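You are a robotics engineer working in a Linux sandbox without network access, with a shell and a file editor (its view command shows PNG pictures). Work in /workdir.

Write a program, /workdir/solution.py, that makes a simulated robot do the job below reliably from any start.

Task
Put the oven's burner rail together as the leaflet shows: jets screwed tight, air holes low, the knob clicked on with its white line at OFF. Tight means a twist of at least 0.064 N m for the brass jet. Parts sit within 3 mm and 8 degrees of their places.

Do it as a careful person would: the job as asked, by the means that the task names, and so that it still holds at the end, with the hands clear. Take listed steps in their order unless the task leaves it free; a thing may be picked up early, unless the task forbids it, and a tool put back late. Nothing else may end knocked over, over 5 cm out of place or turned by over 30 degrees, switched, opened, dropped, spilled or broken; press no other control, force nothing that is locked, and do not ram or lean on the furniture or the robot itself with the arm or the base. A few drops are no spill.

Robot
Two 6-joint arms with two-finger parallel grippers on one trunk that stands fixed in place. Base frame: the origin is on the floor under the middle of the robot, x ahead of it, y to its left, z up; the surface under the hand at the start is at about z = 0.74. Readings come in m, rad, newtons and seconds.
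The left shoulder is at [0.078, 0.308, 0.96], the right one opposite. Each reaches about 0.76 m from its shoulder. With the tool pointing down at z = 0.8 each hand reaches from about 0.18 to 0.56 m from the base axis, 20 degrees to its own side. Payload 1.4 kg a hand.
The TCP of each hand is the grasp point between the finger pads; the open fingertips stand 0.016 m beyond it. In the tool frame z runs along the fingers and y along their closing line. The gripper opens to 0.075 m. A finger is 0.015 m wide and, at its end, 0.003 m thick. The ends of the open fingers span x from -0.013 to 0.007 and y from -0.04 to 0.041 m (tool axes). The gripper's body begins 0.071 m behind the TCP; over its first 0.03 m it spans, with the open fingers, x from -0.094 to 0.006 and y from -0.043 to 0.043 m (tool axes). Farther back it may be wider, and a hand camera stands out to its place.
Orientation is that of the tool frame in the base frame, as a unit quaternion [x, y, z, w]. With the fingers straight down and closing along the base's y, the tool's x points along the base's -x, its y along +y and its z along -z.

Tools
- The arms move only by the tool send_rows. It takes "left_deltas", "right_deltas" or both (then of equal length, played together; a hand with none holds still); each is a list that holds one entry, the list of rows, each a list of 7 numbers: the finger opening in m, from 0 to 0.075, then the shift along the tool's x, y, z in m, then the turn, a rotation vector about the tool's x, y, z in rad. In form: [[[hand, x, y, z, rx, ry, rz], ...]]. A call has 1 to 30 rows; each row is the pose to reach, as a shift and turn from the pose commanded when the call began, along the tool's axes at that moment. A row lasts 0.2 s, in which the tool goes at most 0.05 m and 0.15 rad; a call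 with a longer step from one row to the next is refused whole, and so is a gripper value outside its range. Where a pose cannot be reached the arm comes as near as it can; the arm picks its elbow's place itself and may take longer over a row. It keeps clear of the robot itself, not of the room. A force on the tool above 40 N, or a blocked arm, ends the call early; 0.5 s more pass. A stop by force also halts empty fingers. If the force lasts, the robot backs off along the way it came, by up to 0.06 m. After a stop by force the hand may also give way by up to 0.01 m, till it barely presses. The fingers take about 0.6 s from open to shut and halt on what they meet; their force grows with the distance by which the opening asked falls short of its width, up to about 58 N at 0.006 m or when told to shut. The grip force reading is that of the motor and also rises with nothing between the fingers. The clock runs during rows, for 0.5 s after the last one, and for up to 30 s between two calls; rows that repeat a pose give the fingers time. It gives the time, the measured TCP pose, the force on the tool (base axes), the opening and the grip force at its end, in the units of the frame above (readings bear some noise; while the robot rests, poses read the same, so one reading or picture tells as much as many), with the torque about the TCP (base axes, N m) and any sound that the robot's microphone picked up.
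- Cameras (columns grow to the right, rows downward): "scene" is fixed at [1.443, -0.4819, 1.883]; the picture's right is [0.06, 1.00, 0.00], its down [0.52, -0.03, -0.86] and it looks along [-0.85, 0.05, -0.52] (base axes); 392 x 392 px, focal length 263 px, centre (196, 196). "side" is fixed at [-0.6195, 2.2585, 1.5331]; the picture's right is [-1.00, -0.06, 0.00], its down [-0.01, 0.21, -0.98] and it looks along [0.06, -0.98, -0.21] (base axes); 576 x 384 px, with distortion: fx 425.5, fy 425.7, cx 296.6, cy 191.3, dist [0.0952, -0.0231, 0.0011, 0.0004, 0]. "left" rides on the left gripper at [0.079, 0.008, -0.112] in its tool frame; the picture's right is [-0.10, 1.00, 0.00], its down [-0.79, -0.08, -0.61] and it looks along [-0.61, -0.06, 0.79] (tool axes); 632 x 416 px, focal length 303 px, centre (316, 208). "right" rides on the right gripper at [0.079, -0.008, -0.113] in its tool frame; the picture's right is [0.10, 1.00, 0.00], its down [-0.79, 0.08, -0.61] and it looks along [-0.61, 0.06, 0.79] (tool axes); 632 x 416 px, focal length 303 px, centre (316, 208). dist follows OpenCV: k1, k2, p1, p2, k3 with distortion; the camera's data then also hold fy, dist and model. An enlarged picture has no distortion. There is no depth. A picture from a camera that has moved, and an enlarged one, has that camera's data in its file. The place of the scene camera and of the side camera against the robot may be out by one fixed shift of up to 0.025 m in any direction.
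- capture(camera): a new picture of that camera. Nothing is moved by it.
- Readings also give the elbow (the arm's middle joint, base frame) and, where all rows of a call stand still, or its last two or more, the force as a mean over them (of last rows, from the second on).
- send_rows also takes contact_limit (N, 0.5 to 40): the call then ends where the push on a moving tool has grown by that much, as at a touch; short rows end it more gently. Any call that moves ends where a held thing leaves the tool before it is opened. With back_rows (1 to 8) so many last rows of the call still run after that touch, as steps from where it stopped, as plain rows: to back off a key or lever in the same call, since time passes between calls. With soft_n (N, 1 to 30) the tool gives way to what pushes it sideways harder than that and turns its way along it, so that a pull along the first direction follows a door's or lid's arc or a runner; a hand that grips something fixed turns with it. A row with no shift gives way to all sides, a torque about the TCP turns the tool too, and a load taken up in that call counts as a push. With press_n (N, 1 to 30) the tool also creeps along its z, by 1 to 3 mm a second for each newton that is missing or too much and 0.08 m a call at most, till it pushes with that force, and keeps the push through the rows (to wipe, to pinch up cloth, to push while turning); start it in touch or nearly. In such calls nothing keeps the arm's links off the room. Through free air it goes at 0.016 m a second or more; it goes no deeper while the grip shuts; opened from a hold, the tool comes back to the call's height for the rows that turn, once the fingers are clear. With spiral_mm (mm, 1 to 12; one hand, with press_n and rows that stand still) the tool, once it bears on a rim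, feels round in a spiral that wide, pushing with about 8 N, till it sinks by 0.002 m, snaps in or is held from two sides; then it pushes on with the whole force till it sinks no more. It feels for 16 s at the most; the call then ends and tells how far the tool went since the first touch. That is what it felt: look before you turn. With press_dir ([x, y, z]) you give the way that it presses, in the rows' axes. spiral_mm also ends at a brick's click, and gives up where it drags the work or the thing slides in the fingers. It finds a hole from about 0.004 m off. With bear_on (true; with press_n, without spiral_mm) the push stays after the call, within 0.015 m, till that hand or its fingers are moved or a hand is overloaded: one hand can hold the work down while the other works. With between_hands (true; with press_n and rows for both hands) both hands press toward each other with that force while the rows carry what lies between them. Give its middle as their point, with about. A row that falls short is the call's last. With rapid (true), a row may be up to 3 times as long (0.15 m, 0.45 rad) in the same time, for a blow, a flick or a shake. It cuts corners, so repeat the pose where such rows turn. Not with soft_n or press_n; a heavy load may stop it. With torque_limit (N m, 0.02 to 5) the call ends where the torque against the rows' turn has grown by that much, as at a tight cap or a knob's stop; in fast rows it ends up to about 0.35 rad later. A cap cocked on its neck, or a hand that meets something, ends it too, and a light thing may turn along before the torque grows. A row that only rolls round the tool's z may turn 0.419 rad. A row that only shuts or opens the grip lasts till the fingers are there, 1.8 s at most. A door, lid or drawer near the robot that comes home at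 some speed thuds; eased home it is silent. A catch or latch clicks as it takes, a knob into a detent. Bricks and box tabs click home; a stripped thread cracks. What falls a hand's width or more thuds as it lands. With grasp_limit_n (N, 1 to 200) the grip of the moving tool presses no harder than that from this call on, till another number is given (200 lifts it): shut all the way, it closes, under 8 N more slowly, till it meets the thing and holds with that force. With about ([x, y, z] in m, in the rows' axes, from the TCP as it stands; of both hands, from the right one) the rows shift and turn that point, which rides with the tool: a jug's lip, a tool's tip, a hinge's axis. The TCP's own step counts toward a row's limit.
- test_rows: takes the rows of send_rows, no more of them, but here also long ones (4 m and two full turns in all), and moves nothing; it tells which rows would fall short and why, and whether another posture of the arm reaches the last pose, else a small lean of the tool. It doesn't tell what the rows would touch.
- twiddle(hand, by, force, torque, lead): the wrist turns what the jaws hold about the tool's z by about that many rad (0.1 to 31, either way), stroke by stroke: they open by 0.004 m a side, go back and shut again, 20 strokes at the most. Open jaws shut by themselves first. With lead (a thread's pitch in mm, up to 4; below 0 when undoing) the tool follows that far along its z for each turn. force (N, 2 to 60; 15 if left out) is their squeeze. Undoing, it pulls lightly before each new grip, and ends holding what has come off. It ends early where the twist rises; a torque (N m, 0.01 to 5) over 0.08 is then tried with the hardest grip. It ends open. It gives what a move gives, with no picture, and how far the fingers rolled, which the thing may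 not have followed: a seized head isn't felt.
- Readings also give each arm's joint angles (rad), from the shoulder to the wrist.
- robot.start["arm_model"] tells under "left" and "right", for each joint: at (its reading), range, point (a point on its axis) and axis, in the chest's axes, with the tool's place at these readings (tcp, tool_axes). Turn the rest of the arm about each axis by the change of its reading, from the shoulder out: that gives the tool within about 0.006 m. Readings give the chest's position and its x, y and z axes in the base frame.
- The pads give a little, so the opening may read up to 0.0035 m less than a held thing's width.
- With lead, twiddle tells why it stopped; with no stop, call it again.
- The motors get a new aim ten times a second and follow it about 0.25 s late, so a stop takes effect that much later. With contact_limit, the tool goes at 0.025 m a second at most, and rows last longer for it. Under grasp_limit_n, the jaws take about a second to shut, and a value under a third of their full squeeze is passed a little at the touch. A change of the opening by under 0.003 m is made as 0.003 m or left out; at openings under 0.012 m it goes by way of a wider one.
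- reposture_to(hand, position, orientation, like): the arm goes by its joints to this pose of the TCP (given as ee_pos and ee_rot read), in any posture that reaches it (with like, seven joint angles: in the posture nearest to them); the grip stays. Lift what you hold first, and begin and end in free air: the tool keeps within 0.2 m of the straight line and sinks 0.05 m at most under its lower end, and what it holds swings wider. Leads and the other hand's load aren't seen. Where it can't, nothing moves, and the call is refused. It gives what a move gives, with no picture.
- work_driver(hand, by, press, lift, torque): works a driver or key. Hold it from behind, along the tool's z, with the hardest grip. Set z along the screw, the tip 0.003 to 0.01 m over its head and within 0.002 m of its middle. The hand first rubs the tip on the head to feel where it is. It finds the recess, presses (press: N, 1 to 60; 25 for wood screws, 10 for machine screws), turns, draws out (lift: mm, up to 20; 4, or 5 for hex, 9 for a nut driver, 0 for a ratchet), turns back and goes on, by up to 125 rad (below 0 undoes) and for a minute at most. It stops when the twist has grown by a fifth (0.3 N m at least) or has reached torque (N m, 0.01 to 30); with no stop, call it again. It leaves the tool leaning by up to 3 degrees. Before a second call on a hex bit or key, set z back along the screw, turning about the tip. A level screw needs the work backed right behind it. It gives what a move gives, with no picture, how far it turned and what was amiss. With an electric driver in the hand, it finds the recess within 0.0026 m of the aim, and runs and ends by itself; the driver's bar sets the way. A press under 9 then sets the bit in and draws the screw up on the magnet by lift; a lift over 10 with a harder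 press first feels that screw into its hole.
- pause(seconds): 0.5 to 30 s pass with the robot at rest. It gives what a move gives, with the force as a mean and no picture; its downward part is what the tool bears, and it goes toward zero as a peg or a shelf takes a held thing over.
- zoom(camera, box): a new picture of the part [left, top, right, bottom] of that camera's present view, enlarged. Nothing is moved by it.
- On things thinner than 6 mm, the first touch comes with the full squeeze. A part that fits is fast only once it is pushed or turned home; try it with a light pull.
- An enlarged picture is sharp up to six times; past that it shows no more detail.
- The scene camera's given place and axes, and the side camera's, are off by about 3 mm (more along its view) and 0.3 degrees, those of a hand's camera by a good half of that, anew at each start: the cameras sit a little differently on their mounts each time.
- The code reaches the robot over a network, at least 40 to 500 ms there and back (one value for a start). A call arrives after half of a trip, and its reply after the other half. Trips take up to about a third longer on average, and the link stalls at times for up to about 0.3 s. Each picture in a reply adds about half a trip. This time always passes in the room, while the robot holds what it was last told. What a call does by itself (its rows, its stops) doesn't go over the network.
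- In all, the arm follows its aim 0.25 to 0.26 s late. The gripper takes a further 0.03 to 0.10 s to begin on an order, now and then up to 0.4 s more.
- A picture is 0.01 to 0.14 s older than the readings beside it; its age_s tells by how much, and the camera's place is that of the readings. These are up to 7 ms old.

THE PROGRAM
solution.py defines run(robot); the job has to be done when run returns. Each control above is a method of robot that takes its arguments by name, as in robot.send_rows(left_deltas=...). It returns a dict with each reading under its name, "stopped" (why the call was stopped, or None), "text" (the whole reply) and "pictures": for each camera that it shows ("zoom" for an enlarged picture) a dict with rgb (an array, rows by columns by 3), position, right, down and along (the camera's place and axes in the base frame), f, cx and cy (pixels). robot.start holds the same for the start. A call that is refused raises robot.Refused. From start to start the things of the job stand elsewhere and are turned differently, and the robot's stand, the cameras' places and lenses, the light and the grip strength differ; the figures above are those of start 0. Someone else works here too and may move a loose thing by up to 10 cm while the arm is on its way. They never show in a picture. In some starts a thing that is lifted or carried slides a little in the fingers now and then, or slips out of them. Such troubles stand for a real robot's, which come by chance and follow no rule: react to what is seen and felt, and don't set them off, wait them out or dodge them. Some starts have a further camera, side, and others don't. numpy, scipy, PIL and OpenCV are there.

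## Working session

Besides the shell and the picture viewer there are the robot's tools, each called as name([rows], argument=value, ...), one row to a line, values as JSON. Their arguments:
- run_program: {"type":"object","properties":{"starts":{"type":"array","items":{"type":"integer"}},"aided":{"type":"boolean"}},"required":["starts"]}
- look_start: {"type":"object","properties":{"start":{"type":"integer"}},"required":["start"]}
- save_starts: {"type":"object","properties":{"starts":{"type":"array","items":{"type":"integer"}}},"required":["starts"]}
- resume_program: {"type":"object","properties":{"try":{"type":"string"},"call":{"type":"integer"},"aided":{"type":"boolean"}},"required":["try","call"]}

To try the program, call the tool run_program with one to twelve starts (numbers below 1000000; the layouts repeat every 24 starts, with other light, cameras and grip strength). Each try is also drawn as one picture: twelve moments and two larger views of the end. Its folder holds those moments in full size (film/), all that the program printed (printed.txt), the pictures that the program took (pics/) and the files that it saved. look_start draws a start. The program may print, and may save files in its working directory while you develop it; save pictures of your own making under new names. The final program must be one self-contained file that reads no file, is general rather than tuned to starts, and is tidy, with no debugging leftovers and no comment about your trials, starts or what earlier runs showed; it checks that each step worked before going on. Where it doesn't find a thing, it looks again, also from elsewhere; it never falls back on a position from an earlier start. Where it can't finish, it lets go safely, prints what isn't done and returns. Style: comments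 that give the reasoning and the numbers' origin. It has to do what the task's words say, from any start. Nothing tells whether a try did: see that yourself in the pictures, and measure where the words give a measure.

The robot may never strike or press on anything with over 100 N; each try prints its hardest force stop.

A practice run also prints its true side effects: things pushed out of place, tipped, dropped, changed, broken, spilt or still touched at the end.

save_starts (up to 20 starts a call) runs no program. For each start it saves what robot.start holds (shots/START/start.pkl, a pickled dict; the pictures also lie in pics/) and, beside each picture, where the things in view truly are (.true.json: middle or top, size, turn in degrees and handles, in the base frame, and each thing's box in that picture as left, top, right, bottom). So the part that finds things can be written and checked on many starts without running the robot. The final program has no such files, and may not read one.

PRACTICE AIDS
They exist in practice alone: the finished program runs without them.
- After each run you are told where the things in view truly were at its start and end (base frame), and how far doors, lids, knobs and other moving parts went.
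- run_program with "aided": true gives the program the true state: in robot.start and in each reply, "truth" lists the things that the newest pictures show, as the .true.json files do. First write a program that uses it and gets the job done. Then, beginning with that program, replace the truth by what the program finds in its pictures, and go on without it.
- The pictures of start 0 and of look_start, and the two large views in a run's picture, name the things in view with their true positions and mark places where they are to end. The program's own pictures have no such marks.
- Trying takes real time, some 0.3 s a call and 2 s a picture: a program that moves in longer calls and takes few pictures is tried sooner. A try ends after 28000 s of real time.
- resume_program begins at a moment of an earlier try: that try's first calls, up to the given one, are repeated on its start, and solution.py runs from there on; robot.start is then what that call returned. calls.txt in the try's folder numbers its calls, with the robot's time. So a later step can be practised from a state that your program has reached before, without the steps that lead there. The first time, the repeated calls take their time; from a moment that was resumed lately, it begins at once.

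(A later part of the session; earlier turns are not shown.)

```bash
cd /workdir; cat src/a_geom.py src/b_shapes.py
```

```text
import collections
import contextlib
import functools
import itertools

import cv2
import numpy as np
from scipy import ndimage
from scipy.spatial import Delaunay
from scipy.spatial.transform import Rotation

MM = 0.001
DEG = np.pi / 180
EX, EY, UP = np.eye(3)


# ---------------------------------------------------------------------------- geometry

def turn(vector):
    return Rotation.from_rotvec(vector).as_matrix()


def turn_vector(R):
    return Rotation.from_matrix(R).as_rotvec()


def unit(v):
    return v / (np.linalg.norm(v, axis=-1, keepdims=True) + 1e-12)


def wrap(angle):
    return (angle + np.pi) % (2 * np.pi) - np.pi


def heading(v):
    return np.arctan2(v[1], v[0])


def level(angle):
    return np.array([np.cos(angle), np.sin(angle), 0.0])


def elevation(pose):
    """Angle of a thing's z axis above the level: 90 degrees when it stands upright."""
    return np.arcsin(np.clip(pose.R[2, 2], -1, 1))


class Pose:
    """A rigid placement. pose @ pose chains two, pose @ points maps points."""

    def __init__(self, p=(0, 0, 0), R=np.eye(3)):
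        self.p, self.R = np.array(p, float), R

    def __matmul__(self, other):
        if isinstance(other, Pose):
            return Pose(self @ other.p, self.R @ other.R)
        return np.asarray(other, float) @ self.R.T + self.p

    def inv(self):
        return Pose(-self.p @ self.R, self.R.T)

    def shifted(self, d):
        return Pose(self.p + d, self.R)

    def nudged(self, e):
        """Shifted by e[:3] and turned about its own origin by e[3:], in the outer axes."""
        return Pose(self.p + e[:3], turn(e[3:]) @ self.R)

    def swung(self, vector, about):
        Q = turn(vector)
        return Pose(about + Q @ (self.p - about), Q @ self.R)

    def minus(self, other):
        """The nudge that takes other to self."""
        return np.r_[self.p - other.p, turn_vector(self.R @ other.R.T)]


def stations(length, step):
    n = max(2, int(length / step))
    return (np.arange(n)[:, None] + 0.5) / n


def line(a, b, step):
    a, b = np.asarray(a, float), np.asarray(b, float)
    points = a + stations(np.linalg.norm(b - a), step) * (b - a)
    return points, np.broadcast_to(unit(b - a), points.shape)


class Block:
    """A box with rounded edges, sizes in mm."""

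    def __init__(self, xs, ys, zs, rounding=0.0, drawn="all"):
        lo, hi = np.array([xs, ys, zs], float).T * MM
        self.mid, self.half, self.r, self.drawn = (lo + hi) / 2, (hi - lo) / 2, rounding * MM, drawn

    def gap(self, X):
        d = np.abs(X - self.mid) - self.half + self.r
        return np.linalg.norm(np.maximum(d, 0), axis=-1) + np.minimum(d.max(-1), 0) - self.r

    def skin(self):
        return self.mid + self.half * np.array(list(itertools.product((-1, 1), repeat=3)))

    def edges(self, eye, step):
        """Only edges against the background: a rounded crease has no sharp line."""
        core = self.half - self.r
        for a, b, c in {"all": ((0, 1, 2), (1, 0, 2), (2, 0, 1)), "top": ((0, 1, 2), (1, 0, 2)), "none": ()}[self.drawn]:
            for sb, sc in ((1, 1), (-1, 1), (1, -1), (-1, -1))[:4 if self.drawn == "all" else 2]:
                p, run = self.mid.copy(), np.eye(3)[a] * core[a]
                p[[b, c]] += sb * core[b], sc * core[c]
                vb, vc = sb * (eye - p)[b], sc * (eye - p)[c]
                if (vb > 0) != (vc > 0) and core[a] > MM:
                    p[[b, c]] += self.r * unit(np.array([sb * abs(vc), sc * abs(vb)]))
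                    yield line(p - run, p + run, step)


class Cone:
    """An upright cylinder or cone from (radius, height) to (radius, height), in mm."""

    def __init__(self, foot, top, at=(0, 0)):
        (self.r0, self.z0), (self.r1, self.z1) = np.array([foot, top], float) * MM
        self.at = np.r_[at, 0] * MM
        self.slope = (self.r1 - self.r0) / (self.z1 - self.z0)

    def gap(self, X):
        X = X - self.at
        r, z, height = np.hypot(X[..., 0], X[..., 1]) - self.r0, X[..., 2] - self.z0, self.z1 - self.z0
        side = (r - self.slope * np.clip(z, 0, height)) / np.hypot(1, self.slope)
        nearest = np.clip((z + self.slope * r) / (1 + self.slope ** 2), 0, height)   # on the mantle
        return np.where(side > 0, np.hypot(r - self.slope * nearest, z - nearest), np.maximum(side, np.maximum(-z, z - height)))

    def skin(self):
        shares = np.linspace(0, 1, 2 + int((self.z1 - self.z0) / (15 * MM)))
        return np.array([self.at + level(a) * (self.r0 + s * (self.r1 - self.r0)) + UP * (self.z0 + s * (self.z1 - self.z0))
                         for s in shares for a in np.arange(0, 360, 22.5) * DEG])

    def edges(self, eye, step):
        e = eye - self.at
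        cos = (self.r0 + self.slope * (e[2] - self.z0)) / (np.hypot(e[0], e[1]) + 1e-9)
        for sign in (1, -1) if abs(cos) < 0.95 else ():
            out = level(heading(e) + sign * np.arccos(cos))
            yield line(self.at + out * self.r0 + UP * self.z0, self.at + out * self.r1 + UP * self.z1, step)


class Ring:
    """A level circle that shows as an edge (radius and height in mm)."""

    def __init__(self, r, z, at=(0, 0)):
        self.r, self.mid = r * MM, np.r_[at, z] * MM

    def edges(self, eye, step):
        a = 2 * np.pi * stations(2 * np.pi * self.r, min(step, self.r / 2))
        yield self.mid + self.r * (np.cos(a) * EX + np.sin(a) * EY), np.cos(a) * EY - np.sin(a) * EX


class Patch:
    """A printed level rectangle, in mm."""

    def __init__(self, xs, ys, z):
        self.corners = np.array([(xs[i], ys[j], z) for i, j in ((0, 0), (1, 0), (1, 1), (0, 1))]) * MM

    def edges(self, eye, step):
        for k in range(4):
            yield line(self.corners[k - 1], self.corners[k], step)


class Placed:
    """A shape at a pose, as a piece of a larger one. It only hides other edges."""

    def __init__(self, shape, pose):
        self.shape, self.pose = shape, pose

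    def gap(self, X):
        return self.shape.gap(self.pose.inv() @ X)

    def skin(self):
        return self.pose @ self.shape.skin

    def edges(self, eye, step):
        return ()


class Shape:
    """A thing as a set of such pieces, within a given radius of its z axis and a height."""

    def __init__(self, name, radius, height, pieces):
        self.name, self.radius, self.height, self.pieces = name, radius * MM, height * MM, pieces
        self.solids = [piece for piece in pieces if hasattr(piece, "gap")]
        self.skin = np.concatenate([solid.skin() for solid in self.solids])
        self.mid = UP * self.height / 2
        self.size = np.hypot(self.radius, self.height / 2)

    def gap(self, X):
        """Distance of points from the surface, negative inside."""
        return np.min([solid.gap(X) for solid in self.solids], axis=0)

    def edges(self, eye, step):
        found = [edge for piece in self.pieces for edge in piece.edges(eye, step)]
        return tuple(np.concatenate(column) for column in zip(*found))

    def yellow(self, X):
        """Which edge points show as a step in yellowness."""
        return np.zeros(len(X), bool)


class Loose(Shape):
    """A loose part. holds: (height on its axis, width, direction of the closing line or None
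    for any), in mm. rests: (elevation of its axis, turn about it) in which it can lie, the usual
    first. lean: how far it may lean when let go and still come to stand. Angles in degrees.
    weight: in N. flip: the half turn that only a mark on the part tells, if there is one."""

    def __init__(self, name, radius, height, pieces, holds, rests, lean, weight, flip=None):
        super().__init__(name, radius, height, pieces)
        self.rests, self.lean, self.weight, self.flip = np.array(rests) * DEG, lean * DEG, weight, flip
        self.holds = [(z * MM, width * MM, across) for z, width, across in holds]
        self.round = all(across is None for _, _, across in holds)

    def resting(self, spot, R):
        """The pose of this orientation with the middle over a spot and the lowest point on it."""
        return Pose(np.r_[spot[:2] - (R @ self.mid)[:2], spot[2] - (self.skin @ R[2]).min()], R)


# ---------------------------------------------------------------------------- the things
# Sizes were measured in the hand cameras' pictures, weights by how far they make the arm sag.

TABLE = 0.74

# The rail's frame: x along the bar, y from the valve toward the bar (which is OFF), z = 0 on the table.
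STUDS = [np.array([x, 30, 38]) * MM for x in (-85, 0, 85)]   # their feet, on the bar
SHAFT = np.array([42.6, -36, 29.5]) * MM                     # its foot, on the valve block


class Rail(Shape):
    BAR = Block((-120.2, 120.2), (12.7, 47.1), (10.3, 38.5), 4.3)

    def __init__(self, mounted=()):
        super().__init__("burner rail", 150, 47, [
            Block((-135, 135), (-65, 65), (0, 9.7), 1.5, "top"),   # base plate
            self.BAR,
            Block((14, 71), (-64.6, -7.6), (10, 28.9), 0, "none"),   # valve block ...
            Patch((13.7, 71.3), (-64.9, -7.3), 29.2),                # ... and its white top
            Patch((-110, -10), (-53.1, -17.1), 10.4),                # label
            Block((-136, -120), (22, 38), (15, 32), 0, "none"),      # brass inlet
            Block((38, 47), (-8, 13), (15, 26), 0, "none"),          # brass pipe to the valve
            Cone((2.9, 29), (2.9, 40), (42.6, -36)), Ring(1.9, 41.8, (42.6, -36)),
            *(piece for x in (-85, 0, 85) for piece in
              (Cone((3.9, 38), (3.9, 46), (x, 30)), Ring(2.9, 47, (x, 30)), Ring(3.9, 38.3, (x, 30)))),
            *mounted])

    def yellow(self, X):
        """The bar's edges: by brightness, the leaflet's dark foot just behind them would pass for one."""
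        return np.abs(self.BAR.gap(X)) < 0.05 * MM


RAIL = Rail()
JET = Loose("brass jet", 9, 22, [
    Cone((8.9, 0), (8.95, 16)), Cone((8.95, 16), (3.9, 22)), Ring(8.9, 0), Ring(8.95, 16), Ring(3.9, 22)],
    [(11, 18, None)], [(0, 0), (90, 0), (-90, 0)], 22, 0.3)
LONG_TUBE, SHORT_TUBE = TUBES = [Loose(name + " mixer tube", 12.4, h, [
    Cone((12.35, 0), (12.35, h)), Ring(12.35, 0), Ring(9.4, 0), Ring(12.35, h), Ring(9.4, h)],
    [(z, 24.7, None) for z in heights], [(90, 0), (0, 0)], 8, h / 80, Pose(UP * h * MM, turn(EX * np.pi)))
    for name, h, heights in (("long", 75, (55, 38, 20)), ("short", 50, (36, 18)))]
AIR_HOLE = 22 * MM   # above a tube's lower end
LARGE_HEAD, SMALL_HEAD = (Loose(name + " burner head", r, 26, [
    Cone((18, 0), (18, 14)), Cone((r, 14), (r, 23)), Cone((r, 23), (0.6 * r, 26)), Ring(18, 0), Ring(r, 14), Ring(r, 23)],
    [(17, 2 * r, None)], [(90, 0), (-90, 0), (0, 0), (tipped, 0)], 25, weight)
    for name, r, tipped, weight in (("large", 28, 40, 1.5), ("small", 21, 14, 1.0)))
KNOB = Loose("gas knob", 17, 26, [
    Cone((16.9, 0), (16.9, 8)), Ring(16.9, 0), Ring(16.9, 8), Block((-6, 6), (-16, 16), (8, 26), 2, "top"),
    Patch((-1.35, 1.35), (2, 14.8), 26.1)],
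    [(18, 12, EX), (18, 32, EY), (8, 34, None)],
    [(90, 0), (-31, 0), (-31, 180), (-3, 90), (-3, -90), (-90, 0)], 25, 0.1, Pose(R=turn(UP * np.pi)))
KIT = {JET: 3, LONG_TUBE: 2, SHORT_TUBE: 1, LARGE_HEAD: 2, SMALL_HEAD: 1, KNOB: 1}

# The hand, in the tool frame.
PAD = np.array([1.2, 0, 11]) * MM                    # where a part's axis should cross the pads
TIPS = np.array([[7, 0, 16], [-4.5, 0, 16]]) * MM    # the corners of the fingers' ends
CAMERA = np.array([79, 0, -112]) * MM


def finger_gap(X, opening):
    """Distance of points from the fingers and the gripper's body, roughly."""
    x, y, z = X[..., 0], np.abs(X[..., 1]) - opening / 2, X[..., 2]
    back = 16 * MM - z
    finger = np.max([x - 7 * MM, (-x - 4.5 * MM - 0.92 * back) / 1.36, -x - 94 * MM, -y, y - 3 * MM - 0.3 * back, -back], axis=0)
    body = np.max([x - 9 * MM, -x - 94 * MM, np.abs(X[..., 1]) - 60 * MM, z + 58 * MM], axis=0)
    return np.minimum(finger, body)


def behind_hand(X, eye, opening):
    """Which points the hand hides from its own camera."""
    length = np.linalg.norm(X - eye, axis=-1, keepdims=True)
    steps = np.linspace(0.07, 0.16, 31)[:, None, None]
    return (finger_gap(eye + np.minimum(steps, length - MM) * (X - eye) / length, opening) < 0.4 * MM).any(0)


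@functools.lru_cache
def hand_skin(opening_mm):
    """Points on the hand, and the room that each needs: the tips are placed by sight, while an
    error of 3 degrees moves a point the more the farther back it is."""
    points = [(x, side * (opening_mm / 2 + y), 16 - back) for back in (0, 5, 12, 20, 30, 40, 52, 64, 76)
              for x in np.linspace(7, -4.5 - 0.92 * back, 2 + back // 12) for y in (0, 3 + 0.28 * back) for side in (1, -1)]
    points += [(x, y, z) for x in np.linspace(-94, 7, 8) for y in np.linspace(-45, 45, 7) for z in (-66, -85, -105, -130)
               if z == -66 or x in (-94, 7) or abs(y) == 45]
    around = unit(np.array([v for v in itertools.product((-1, 0, 1), repeat=3) if any(v)]))
    points = np.concatenate([np.array(points) * MM, CAMERA + around * (22, 28, 22) * MM, CAMERA - (0.04, 0, 0) + around * 16 * MM])
    return points, 1.5 * MM + 0.05 * np.hypot(points[:, 0], points[:, 2] - 16 * MM)
```

```bash
cd /workdir; cat src/c_view.py src/d_arm.py
```

```text
# ---------------------------------------------------------------------------- seeing

RAY = np.geomspace(0.7, 110, 30)[:, None, None] * MM   # where a line of sight is tested
YELLOW = unit(np.array([1, 1, -2]))                    # in red, green and blue


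class View:
    """A picture with the true place of its camera, as well as that is known."""

    def __init__(self, picture, eye, hand, opening):
        self.rgb, self.eye, self.hand, self.opening = picture["rgb"], eye, hand, opening
        self.f, self.centre = picture["f"], np.array([picture["cx"], picture["cy"]]) - 0.5
        self.extent = np.array(self.rgb.shape[1::-1])
        # In logarithms a step of colour is as high in shadow as in light; the 20 grey
        # levels keep the grain of black areas from counting.
        self.log = np.log(self.rgb.astype(np.float32) + 20)
        self.blurs = {}

    def blurred(self, sigma):
        if sigma not in self.blurs:
            self.blurs[sigma] = cv2.GaussianBlur(self.log, (0, 0), sigma)
        return self.blurs[sigma]

    def pixels(self, X):
        d = self.eye.inv() @ X
        return self.centre + self.f * d[..., :2] / np.maximum(d[..., 2:], MM)

    def pixel_size(self, point):
        return max((point - self.eye.p) @ self.eye.R[:, 2], 0.03) / self.f

    def rays(self, u):
        return np.concatenate([(u - self.centre) / self.f, np.ones(u.shape[:-1] + (1,))], -1) @ self.eye.R.T

    def on_plane(self, u, z):
        rays = self.rays(u)
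        return self.eye.p + rays * (z - self.eye.p[2]) / np.minimum(rays[..., 2:], -1e-3)

    def sample(self, image, u):
        u = u.astype(np.float32)
        return cv2.remap(image, u[..., 0], u[..., 1], cv2.INTER_LINEAR, borderMode=cv2.BORDER_REPLICATE)

    def open_to(self, X, others=()):
        """Which points are in the picture and hidden neither by the fingers nor by others."""
        u = self.pixels(X)
        seen = ((u > 4) & (u < self.extent - 5)).all(-1) & ~behind_hand(self.hand.inv() @ X, self.hand.inv() @ self.eye.p, self.opening)
        sight = X + RAY * unit(self.eye.p - X)
        for shape, pose in others:
            near = np.linalg.norm(sight - pose @ shape.mid, axis=-1) < shape.size
            hidden = np.zeros(near.shape, bool)
            hidden[near] = shape.gap(pose.inv() @ sight[near]) < -0.1 * MM
            seen &= ~hidden.any(0)
        return seen

    def outline(self, shape, pose, others=(), spacing=7):
        """Visible edge points in the shape's frame, their pixels and their normals in the picture."""
        step = spacing * self.pixel_size(pose @ shape.mid)
        points, tangents = shape.edges(pose.inv() @ self.eye.p, step)
        X = pose @ points
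        u = self.pixels(X)
        run = self.pixels(pose @ (points + tangents * step / spacing)) - u
        keep = self.open_to(X, [(shape, pose), *others]) & (np.linalg.norm(run, axis=1) > 0.2)
        return points[keep], u[keep], unit(run[keep])[:, ::-1] * (1, -1)

    def find_edges(self, u, normals, reach, yellow):
        """Offset along each normal to the best edge within reach pixels, and that edge's height.
        At the points marked yellow, only the step in yellowness counts as height."""
        s = np.arange(-reach - 2, reach + 2.1, 0.5)
        image, profile = self.blurred(0.9 if reach < 7 else 1.6), 0
        for aside in (-2, 0, 2):
            at = (u + aside * normals[:, ::-1] * (1, -1))[:, None] + s[:, None] * normals[:, None]
            profile = profile + self.sample(image, at) / 3
        steps, s = profile[:, 4:] - profile[:, :-4], s[2:-2]
        rise = np.linalg.norm(steps, axis=2)
        a, b, c = rise[:, :-2], rise[:, 1:-1], rise[:, 2:]
        height = np.where(yellow[:, None], ndimage.maximum_filter1d(np.abs(steps[:, 1:-1] @ YELLOW), 7), b)
        merit = np.sqrt(height) * ((b >= a) & (b > c)) * np.exp(-0.5 * (s[1:-1] / (0.8 * reach)) ** 2)
        k = np.arange(len(u)), merit.argmax(1)
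        offset = s[1:-1][k[1]] + 0.25 * (a - c)[k] / np.minimum((a - 2 * b + c)[k], -1e-9)
        return offset, height[k] * (merit[k] > 0)

    def edge_field(self, scale):
        """Direction of the edges at 1/scale of the size, as a complex number of the doubled
        angle (so that light-dark and dark-light count alike), of length near 1 on a clear edge."""
        small = cv2.resize(self.log, None, fx=1 / scale, fy=1 / scale, interpolation=cv2.INTER_AREA)
        small = cv2.GaussianBlur(small, (0, 0), 0.9)
        g = (cv2.Sobel(small, -1, 1, 0) + 1j * cv2.Sobel(small, -1, 0, 1)) / 8
        return ((g * g).sum(2) / ((np.abs(g) ** 2).sum(2) + 0.05 ** 2)).astype(np.complex64)


def grain(shape):
    """The step (m) in which a shape is sought."""
    return max(0.5 * MM, shape.size / 70)


def search(view, shape, guesses, spread, radius, others):
    """Slide the outline of each guess over the picture, up to radius (m) from where it is
    expected. Gives the guesses moved to their best match, best first."""
    mid = guesses[0] @ shape.mid
    scale = max(1.0, grain(shape) / view.pixel_size(mid))
    n = int(radius / view.pixel_size(mid) / scale) + 1
    field = np.pad(view.edge_field(scale), n + 2)
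    ranked, prior = [], np.linalg.inv(spread[:3, :3])
    for guess in guesses:
        _, u, normals = view.outline(shape, guess, others, spacing=2.5 * scale)
        total = np.zeros((2 * n + 1, 2 * n + 1), np.complex64)
        for (col, row), normal in zip(np.round((u + 0.5) / scale - 0.5).astype(int) + 2, normals):
            total += field[row:row + 2 * n + 1, col:col + 2 * n + 1] * np.complex64(complex(*normal) ** -2)
        row, col = np.unravel_index(total.real.argmax(), total.shape)
        mid = guess @ shape.mid
        ray = view.rays(view.pixels(mid) + scale * np.array([col - n, row - n]))
        there = view.eye.p + ray * (ray @ prior @ (mid - view.eye.p)) / (ray @ prior @ ray)   # the likeliest point on it
        ranked.append((total.real.max() / (len(u) + 8), guess.shifted(there - mid)))
    return [pose for _, pose in sorted(ranked, key=lambda entry: -entry[0])]


class Fit:
    """A measured pose, its covariance, and the share of the outline that lies on edges."""

    def __init__(self, pose, cov=None, match=0.0, count=0):
        self.pose, self.cov, self.match, self.count = pose, cov, match, count


def fit(views, shape, guess, spread, reach, others=(), start=None):
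    """Draw the outline of a shape onto the edges in the views, from the guess or another start within
    reach (m) of them. spread is the covariance of the guess; it holds what the pictures can't tell."""
    pose, prior = start or guess, np.linalg.inv(spread)
    for shrink in (1, 0.7, 0.5, 0.35, 0.2, 0.1, 0.1):
        rows = []
        for view in views:
            points, u, normals = view.outline(shape, pose, others)
            if len(points):
                size = view.pixel_size(pose @ shape.mid)
                within = int(np.clip(reach * shrink / size, 3, 40))
                offset, height = view.find_edges(u, normals, within, shape.yellow(points))
                slopes = [((view.pixels(pose.nudged(e) @ points) - u) * normals).sum(1) / 1e-5 for e in 1e-5 * np.eye(6)]
                # Neighbouring points share their errors (0.4 px of grain, 0.12 mm of shape),
                # so each is given three times that.
                error = np.full(len(u), np.hypot(0.4, 0.12 * MM / size))
                rows.append(np.column_stack([*slopes, offset, height, error, np.maximum(within / 4, error)]))
        if sum(map(len, rows)) < 12:
            return Fit(guess)
        rows = np.concatenate(rows)
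        A, (offset, height, error, slack) = rows[:, :6], rows[:, 6:].T
        clear = height ** 2 / (height ** 2 + 0.06 ** 2)
        step = np.zeros(6)
        for _ in range(5):
            weight = clear / (1 + ((offset - A @ step) / (1.5 * slack)) ** 2) ** 2 / (3 * error) ** 2
            cov = np.linalg.inv(A.T * weight @ A + prior)
            step = cov @ (A.T * weight @ offset - prior @ pose.minus(guess))
        pose = pose.nudged(step)
    match = np.mean(clear * np.exp(-0.5 * ((offset - A @ step) / (1.5 * error)) ** 2))
    # A thing of another size fits too, at another distance; so a long way from the guess counts against it.
    way = pose.minus(guess)
    return Fit(pose, cov, match - 0.01 * max(way @ prior @ way - 6, 0), len(rows))


def best_of(fits):
    return max(fits, key=lambda found: found.match)


def locate(view, shape, guesses, spread, radius, others=()):
    """The best Fit of a shape within radius (m) of some guesses."""
    return best_of(fit([view], shape, pose, spread, 3.5 * grain(shape), others)
                   for pose in search(view, shape, guesses, spread, radius, others)[:3])


def spread_of(shift_mm, turn_deg, axes=np.eye(3)):
    """A covariance from standard deviations along and about some axes."""
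    Q = np.kron(np.eye(2), axes)
    return Q @ np.diag(np.r_[np.ones(3) * shift_mm * MM, np.ones(3) * turn_deg * DEG] ** 2) @ Q.T


def air_hole(view, shape, pose):
    """How dark a spot a tube shows where its air holes should be. Steel looks the same all along
    its length, so a hole is what differs from 7.5 mm up and down."""
    eye = pose.inv() @ view.eye.p
    rim = np.array([level(heading(eye) + a) for a in np.arange(-66, 67, 3) * DEG]) * shape.radius
    X = pose @ (rim + UP * (AIR_HOLE + np.array([-7.5, 7.5, -1.5, 0, 1.5])[:, None, None] * MM))
    below, above, *hole = view.sample(view.blurred(0.9), view.pixels(X)).mean(-1)
    dark = np.minimum(below, above) - np.mean(hole, axis=0) - np.abs(below - above)
    seen = view.open_to(X.reshape(-1, 3)).reshape(5, -1).all(0)
    return ndimage.uniform_filter1d(np.maximum(dark, 0) * seen, 5, mode="constant").max()


def white_line(view, shape, pose):
    """How much more green than 3 mm to either side the red knob shows where its white line should be."""
    X = pose @ (np.array([[(x, y, 26.2) for y in range(5, 13)] for x in np.arange(-4.5, 4.6, 0.5)]) * MM)
    green = view.sample(view.blurred(0.9), view.pixels(X))[..., 1]
    seen = view.open_to(X.reshape(-1, 3), [(shape, pose)]).reshape(green.shape).all(0)
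    # Doubled, since the line is often in the hand's shadow.
    return 2 * max(((green[6:-6] - np.maximum(green[:-12], green[12:])) * seen).mean(1).max(), 0)


def mark_vote(view, shape, pose):
    """1 if a part's mark clearly shows where this pose has it, -1 if at the other end, else 0."""
    if shape.flip is None:
        return 0
    here, there = ((white_line if shape is KNOB else air_hole)(view, shape, p) for p in (pose, pose @ shape.flip))
    return int(np.sign(here - there)) * (max(here, there) > 0.2 + 2 * min(here, there))


@functools.lru_cache(8)
def colours(view):
    """Masks of a whole picture. Yellowness (log green - log blue) is the same all over the wood,
    in light and shade: 0.25 above that of the grey gripper. Brass lies 0.4 higher still."""
    log = cv2.GaussianBlur(np.log(view.rgb.astype(np.float32) + 8), (0, 0), 1.0)
    red, yellow, light = log[..., 0] - log[..., 1], log[..., 1] - log[..., 2], log[..., 1]
    u = np.mgrid[2:view.extent[0]:4, 2:view.extent[1]:4].T
    far = view.eye.p + 0.3 * unit(view.rays(u)).reshape(-1, 3)
    hand = behind_hand(view.hand.inv() @ far, view.hand.inv() @ view.eye.p, view.opening).reshape(u.shape[:2])
    hand = cv2.resize(hand.astype(np.uint8), tuple(view.extent)) > 0
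    above_grey = yellow - np.median(yellow[hand])
    wood = (above_grey > 0.1) & (above_grey < 0.5) & ~hand
    wood |= not wood.any()
    red, yellow, light = (x - np.median(x[wood]) for x in (red, yellow, light))
    clear = ~ndimage.binary_dilation(hand, iterations=6)
    glare = (view.rgb[..., 0] > 240) & (above_grey > 0.03) & (yellow < 0)   # overexposed wood loses its colour
    return {"wood": ((np.abs(yellow) < 0.11) & (np.abs(red) < 0.15) | glare) & ~hand, "clear": clear,
            "brass": (yellow > 0.22) & (red < 0.45), "red": (red > 0.4) & (yellow < 0.15),
            "grey": (yellow < -0.11) & (red < 0.1) & (light < -0.25)}


def silhouette(view, solids, pose, rim):
    """Mask of a thing in a picture, widened by rim (m)."""
    mask = np.zeros(view.rgb.shape[:2], np.uint8)
    for solid in solids:
        X = pose @ solid.skin()
        if ((view.eye.inv() @ X)[:, 2] > 0.02).all():
            hull = cv2.convexHull(view.pixels(X).astype(np.int32))
            cv2.fillConvexPoly(mask, hull, 1)
            cv2.polylines(mask, [hull], True, 1, 1 + int(2 * rim / view.pixel_size(X.mean(0))))
    return mask > 0


def blobs(view, colour, things, sizes):
    """The pixels of each patch of a colour that no known thing explains, that lies among wood
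    or known things, and that is from sizes[0] to sizes[1] (m) long."""
    masks = colours(view)
    known = erased = np.zeros(view.rgb.shape[:2], bool)
    for shape, pose in things:
        known = known | silhouette(view, shape.solids, pose, 5 * MM)
        # On the rail's dark plate, brass and red still stand out.
        erased = erased | silhouette(view, shape.solids[shape is RAIL and colour != "grey":], pose, 5 * MM)
    mask = ndimage.binary_closing(masks[colour] & masks["clear"] & ~erased, iterations=2)
    labels, count = ndimage.label(ndimage.binary_opening(ndimage.binary_fill_holes(mask)))
    for label in range(1, count + 1):
        blob = labels == label
        u = np.argwhere(blob)[:, ::-1].astype(float)
        point = view.on_plane(u.mean(0), TABLE + 0.02)
        length = np.ptp(u, axis=0).max() * view.pixel_size(point)
        if sizes[0] < length < sizes[1] and 0.1 < point[0] < 0.85 and -0.55 < point[1] < 0.75:
            around = ndimage.binary_dilation(blob, iterations=8) & ~ndimage.binary_dilation(blob, iterations=3) & masks["clear"]
            if not things or (masks["wood"] | known)[around].mean() > 0.5:
                yield u


def mouths(view, things, least):
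    """Pixels at which the dark bore of an upright tube may show. Steel mirrors the wood, so colour
    doesn't find it; but redrawn as seen from above, the bore is a dark circle of known size. least: the
    share of that circle that must be an edge from dark to light."""
    cell, bore = 1.5 * MM, 9.4 * MM
    X = np.array([0.12, -0.5, TABLE + 0.06]) + cell * np.moveaxis(np.mgrid[:450, :800, :1][..., 0], 0, -1)
    u = view.pixels(X)
    clear = colours(view)["clear"].copy()
    for shape, pose in things:
        if shape is not RAIL:
            clear &= ~silhouette(view, shape.solids, pose, 3 * MM)
    flat = view.sample(view.blurred(0.9), u).mean(-1)
    slope = np.array(np.gradient(flat))
    slope /= np.hypot(np.hypot(*slope), 0.04)
    offsets = np.mgrid[-9:10, -9:10] * cell
    ring = np.exp(-0.5 * ((np.hypot(*offsets) - bore) / (0.6 * cell)) ** 2)
    score = sum(cv2.filter2D(g, -1, ring * d / bore / ring.sum()) for g, d in zip(slope, offsets))
    score *= view.sample(clear.astype(np.float32), u) * ((u > 0) & (u < view.extent)).all(-1)
    peaks = (score > least) & (score == ndimage.maximum_filter(score, 15))
< truncated lines 278-299 >
...Mishap(Exception):
    """A step didn't work out; the job looks again and tries anew."""


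def pointing(azimuth, tilt):
    """Hand orientation: fingers tilted from straight down toward the azimuth, with the
    camera on the opposite side and the closing line level."""
    return turn(UP * azimuth) @ turn(-EY * tilt) @ np.diag([-1.0, 1.0, -1.0])


class Kinematics:
    """The arm of arm_model: a yaw joint, three parallel pitch joints, a side swing, a roll."""

    def __init__(self, start, side):
        model, chest = start["arm_model"][side], np.array(start["chest position"])
        self.at, self.limits = np.array(model["at"])[JOINTS], np.array(model["range"])[JOINTS]
        self.points, self.axes = np.array(model["point"])[JOINTS] + chest, unit(np.array(model["axis"])[JOINTS])
        self.tool = Pose(model["tcp"] + chest, Rotation.from_matrix(np.array(model["tool_axes"]).T).as_matrix())
        self.base, pitch, swing, roll = self.points[0], self.axes[1], self.axes[4], self.axes[5]
        self.out = np.cross(pitch, UP)
        wrist = self.points[5] + roll * ((self.points[4] - self.points[5]) @ roll)
        self.wrist = self.tool.inv() @ wrist
        # The pitch joints work in one plane; there, points are written as up + i * outward.
        flat = [(x - self.base) @ (UP + 1j * self.out) for x in (*self.points[1:4], wrist)]
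        self.shoulder, self.links = flat[0], np.diff(flat)
        self.frame = np.array([pitch, swing, np.cross(pitch, swing)]).T
        self.roll_sign = np.sign(self.frame[:, 2] @ roll)
        self.swing_zero = np.arcsin(self.roll_sign * roll @ pitch)
        self.to_frame = self.tool.R.T @ turn(swing * self.swing_zero) @ self.frame

    def forward(self, q):
        """The tool's pose and its Jacobian."""
        chain, axes, points = Pose(), [], []
        for axis, point, R in zip(self.axes, self.points, turn(self.axes * (q - self.at)[:, None])):
            axes.append(chain.R @ axis)
            points.append(chain @ point)
            chain = chain @ Pose(point - R @ point, R)
        pose = chain @ self.tool
        return pose, np.vstack([np.cross(axes, pose.p - points).T, np.transpose(axes)])

    def inverse(self, pose):
        """Joint angles for a pose, elbow up; None if it is too far."""
        w = pose @ self.wrist - self.base
        yaw = wrap(heading(w) - heading(self.out))
        M = self.frame.T @ turn(-yaw * UP) @ pose.R @ self.to_frame
        pitch, swing, roll = np.arctan2(-M[1, 2], M[2, 2]), np.arcsin(np.clip(M[0, 2], -1, 1)), np.arctan2(-M[0, 1], M[0, 0])
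        a, b, c = self.links
        target = w[2] + 1j * np.hypot(w[0], w[1]) - c * np.exp(1j * pitch) - self.shoulder
        cos = (abs(target) ** 2 - abs(a) ** 2 - abs(b) ** 2) / (2 * abs(a) * abs(b))
        if abs(cos) > 1:
            return None
        elbow = np.arccos(cos) - np.angle(b / a)
        shoulder = np.angle(target / (a + b * np.exp(1j * elbow)))
        q = self.at + (yaw * self.axes[0, 2], shoulder, elbow, pitch - shoulder - elbow, swing - self.swing_zero, roll * self.roll_sign)
        q[5] = wrap(q[5])
        return q

    def leeway(self, q):
        """Angle to the nearest joint limit. The controller falls short with the elbow under
        0.4 rad from straight; the last two bounds were fitted to where test_rows finds that the
        arm would meet the robot's body."""
        if q is None:
            return -1.0
        return min((q - self.limits[:, 0]).min(), (self.limits[:, 1] - q).min(), (q[2] - 0.4) / 2,
                   2.6 - q[2], 2.6 - q[:3] @ (1, 0.6, 0.65))

    def within_limits(self, q):
        return np.clip(q, self.limits[:, 0] + 0.01, self.limits[:, 1] - 0.01)


class Calibration:
    """Kalman filter for how far each hand truly is from its readings, and for where the rail
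    lies. The rail lies level on the table, so each sight of it tells about both."""

    # Per arm: joint offsets, their change per rad, the pitch joints' sag, a shift of the tool.
    PRIOR = np.r_[np.array([0.7, 1.5, 1.5, 2, 1.5, 3.5]) * DEG, np.full(6, 0.7 * DEG), np.full(3, 1 * DEG), np.full(3, 2 * MM)]
    REST = spread_of(1.5, 0.5)   # what this model leaves unexplained
    SLOT = {"left": slice(3, 21), "right": slice(21, 39)}

    def __init__(self):
        self.state = np.zeros(39)
        self.cov = np.diag(np.r_[0, 0, 0, self.PRIOR, self.PRIOR] ** 2)
        self.rail, self.sighted = None, set()

    def basis(self, arm, q):
        pose, J = arm.kin.forward(q)
        bend = np.cumsum(q[1:4])
        sag = np.r_[np.sin(bend[0]) - 0.5, np.sin(bend[1]) - 0.9, np.tanh(3 * (2.7 - bend[2]))]
        return np.hstack([J, J * (q - (0.3, 0.5, 1.5, 0.8, 1.6, 0)), J[:, 1:4] * sag, np.vstack([pose.R, np.zeros((3, 3))])])

    def error(self, arm, q):
        return self.basis(arm, q) @ self.state[self.SLOT[arm.side]]

    def release_rail(self, pose):
        """The rail is first seen at about this pose, or has moved there."""
        self.rail = Pose((*pose.p[:2], TABLE), turn(UP * heading(pose.R[:, 0])))
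        self.cov[:3], self.cov[:, :3] = 0, 0
        self.cov[:3, :3] = np.diag([0.05, 0.05, 0.3]) ** 2

    def expect(self, arm):
        """How a sight of the rail from the arm's present pose depends on the state, and its covariance."""
        lever = np.eye(6)
        lever[:3, 3:] = np.cross(self.rail.p - arm.pose.p, np.eye(3))
        H = np.zeros((6, len(self.state)))
        H[:, self.SLOT[arm.side]] = lever @ self.basis(arm, arm.q)
        H[(0, 1, 5), (0, 1, 2)] = -1
        return H, H @ self.cov @ H.T + lever @ self.REST @ lever.T

    def observe(self, arm, seen):
        """Take in a Fit of the rail from the arm's present pose."""
        self.sighted.add(arm.side)
        miss = None if self.rail is None else self.rail.minus(seen.pose)
        if miss is None or miss @ np.linalg.solve(self.expect(arm)[1] + seen.cov, miss) > 30:
            self.release_rail(seen.pose)
        (H, spread), miss = self.expect(arm), self.rail.minus(seen.pose)
        gain = self.cov @ H.T @ np.linalg.inv(spread + seen.cov)
        self.state += gain @ miss
        self.cov -= gain @ H @ self.cov
        self.rail = self.rail.nudged(np.r_[self.state[:2], 0, 0, 0, self.state[2]])
        self.state[:3] = 0


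class Arm:
    """One arm, moved in true poses; `read` and `aim` are in the motors' own terms."""

    def __init__(self, robot, side, calibration):
        self.robot, self.side, self.calibration = robot, side, calibration
        self.kin = Kinematics(robot.start, side)
        self.snapped = False   # whether a click has been heard
        self.still = True
        self.take(robot.start)
        self.aim, self.grip = self.read, 0.075
        self.load, self.trim = 0.0, np.zeros(6)   # weight in the fingers (N); what SAG has been seen to leave out
        picture = robot.start["pictures"][side]
        self.mount = self.read.inv() @ camera_pose(picture)
        self.lens = {key: picture[key] for key in ("f", "cx", "cy")} | {"rgb": picture["rgb"]}

    def take(self, reply):
        self.reply = reply
        self.snapped |= "snap" in reply.get("text", "")
        self.read = Pose(reply[self.side + "_ee_pos"], Rotation.from_quat(reply[self.side + "_ee_rot"]).as_matrix())
        self.q = np.array(reply[self.side + "_joint angles"])[JOINTS]
        self.opening = reply[self.side + "_opening"]
        self.force = np.array(reply[self.side + "_contact_force"])
        self.torque = np.array(reply[self.side + "_torque"])

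    @property
    def pose(self):
        return self.read.nudged(self.calibration.error(self, self.q))

    def joints_for(self, pose):
        """Readings at which the hand truly has this pose; None if out of reach."""
        q = self.kin.inverse(pose)
        for _ in range(2):
            if q is not None:
                q = self.kin.inverse(pose.nudged(-self.calibration.error(self, q)))
        return q

    def reach(self, pose):
        q = self.joints_for(pose)
        if q is None:
            raise Mishap("the way is out of reach")
        return self.kin.within_limits(q)

    def pose_at(self, q):
        return self.kin.forward(q)[0].nudged(self.calibration.error(self, q))

    def send(self, aims, **options):
        """Play rows that go through these aims. Gives whether the torque limit ended them."""
        for first in range(0, len(aims), 30):
            chunk = aims[first:first + 30]
            steps = [self.aim.inv() @ aim for aim in chunk]
            rows = [[self.grip, *step.p.tolist(), *turn_vector(step.R).tolist()] for step in steps]
            try:
                reply = self.robot.send_rows(**{self.side + "_deltas": [rows]}, **options)
            except self.robot.Refused as refusal:
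                raise Mishap(f"rows were refused: {refusal}") from None
            self.take(reply)
            self.aim, self.still = chunk[-1], False
            stop = reply["stopped"] or "out of reach" in reply["text"] and "the arm fell short"
            if stop:
                self.aim_anew()
                if "torque grew" in stop:
                    return True
                raise Mishap(stop)
        return False

    def rest(self):
        """When a call returns, the soft arm is still creeping by a millimetre or more."""
        if not self.still:
            self.take(self.robot.pause(seconds=0.6))
            self.still = True

    def aim_anew(self):
        """Rows count from the robot's aim, and after a stop that lies some degrees from the
        reading. A move to where the hand already is makes it known again."""
        self.aim = self.read
        with contextlib.suppress(self.robot.Refused):
            self.take(self.robot.reposture_to(hand=self.side, position=self.read.p.tolist(), like=self.reply[self.side + "_joint angles"],
                                              orientation=Rotation.from_matrix(self.read.R).as_quat().tolist()))

    def aims_for(self, qs, step=0.04):
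        """Aims for a row of joint vectors, with more put in where a row would be too long."""
        # The model is tied to the readings here, so that its small errors drop out.
        here = self.kin.inverse(self.aim)
        aims, last, last_q = [], self.aim, self.q if here is None else here
        for q in map(self.kin.within_limits, qs):
            far = self.kin.forward(q)[0].minus(last)
            n = int(max(np.linalg.norm(far[:3]) / step, np.linalg.norm(far[3:]) / 0.125)) + 1
            aims += [self.kin.forward(last_q + (q - last_q) * k / n)[0] for k in range(1, n + 1)]
            last, last_q = aims[-1], q
        return aims

    def braced(self, q, push=0.0):
        """The joints' aims that hold them at q while the pads push down with a force (N), and
        their play there. An aim that merely lay lower would swing the soft wrist aside."""
        pose, J = self.kin.forward(q)
        far = np.clip(np.linalg.norm((pose.p - self.kin.base)[:2]) / 0.3 - 1, 0, 1)
        force = UP * (self.load - push)
        lead = J.T @ np.r_[force, np.cross(pose.R @ PAD, force)] / STIFFNESS
        return q + lead - self.trim - (1 - far, far) @ SAG, (1 - far, far) @ PLAY

    def follow(self, qs, push=0.0, **options):
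        """Go through joint vectors, each joint's aim leading by what its friction holds it back.
        A downward push (N) is taken off again at the end."""
        leads = 0.85 * np.clip(np.diff([self.kin.inverse(self.read), *qs], axis=0) / 0.004, -1, 1)
        aims = [self.braced(q, push) for q in qs] + [self.braced(qs[-1])] * (2 if push else 1)
        return self.send(self.aims_for([q + play * leads[min(k, len(qs) - 1)] for k, (q, play) in enumerate(aims)]), **options)

    def straight(self, goal, step=0.02, start=None):
        """Joint vectors along the straight way to a true pose."""
        start = start or self.pose
        way = goal.minus(start)
        n = int(max(np.linalg.norm(way[:3]) / step, np.linalg.norm(way[3:]) / 0.12)) + 1
        return [self.reach(start.nudged(way * k / n)) for k in range(1, n + 1)]

    def settle(self, goal, across=np.inf, height=np.inf):
        """Come to rest at a true pose in free air; try again while more than across or height (m) off.
        Friction would leave the hand up to 10 mm short. Aims that swing to and fro by a little more
        than the play, and less each time, centre the joints to about a millimetre."""
        for _ in range(4):
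            *way, q = self.straight(goal, 0.012)
            aim, play = self.braced(q)
            swings = [aim + play * (SWING + (1.15 * np.sign(SWING) - SWING) * k / 7) * (-1) ** k for k in range(8) for _ in range(2)]
            self.send(self.aims_for([self.braced(x)[0] for x in way] + [aim, *swings, aim]))
            self.rest()
            off = self.pose.p - goal.p
            DEBUG('settle', self, goal, q)
            self.trim += 0.25 * np.clip(self.kin.inverse(self.read) - q, -0.02, 0.02)
            if np.hypot(*off[:2]) < across and abs(off[2]) < height:
                break

    def press(self, stages):
        """Push down through stages of (true pose, force in N). The shake lets the joints give way to
        whatever guides the part. The push is taken off at the end, so nothing springs when the fingers open."""
        qs = []
        for pose, push in stages:
            aim, play = self.braced(self.reach(pose), push)
            qs += [aim + 0.85 * play * SWING * sign for sign in (1, 1, -1, -1)]
        rest = self.braced(self.reach(pose))[0]
        self.send(self.aims_for([*qs, aim, aim, rest, rest]))

    def set_grip(self, opening, force=None):
        self.grip = float(opening)
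        return self.send([self.aim], **({"grasp_limit_n": force} if force else {}))

    def view_from(self, pose):
        """What a picture from this true pose would cover; it has no pixels of its own."""
        return View(self.lens, pose @ self.mount, pose, self.opening)

    def look(self, point=None, radius=None):
        """A picture: whole, or enlarged to show radius (m) about a point."""
        self.rest()
        if point is None:
            picture = self.robot.capture(camera=self.side)["pictures"][self.side]
        else:
            whole = self.view_from(self.pose)
            # Past six times an enlargement shows no more detail.
            half = whole.extent / 2 * np.clip(radius / whole.pixel_size(point) / (whole.extent[1] / 2), 1 / 6, 1)
            mid = np.clip(whole.pixels(point), half, whole.extent - half)
            box = np.round(np.r_[mid - half, mid + half]).astype(int).tolist()
            picture = self.robot.zoom(camera=self.side, box=box)["pictures"]["zoom"]
        self.read = camera_pose(picture) @ self.mount.inv()
        return View(picture, self.pose @ self.mount, self.pose, self.opening)


def camera_pose(picture):
    axes = np.array([picture["right"], picture["down"], picture["along"]]).T
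    return Pose(picture["position"], Rotation.from_matrix(axes).as_matrix())
```

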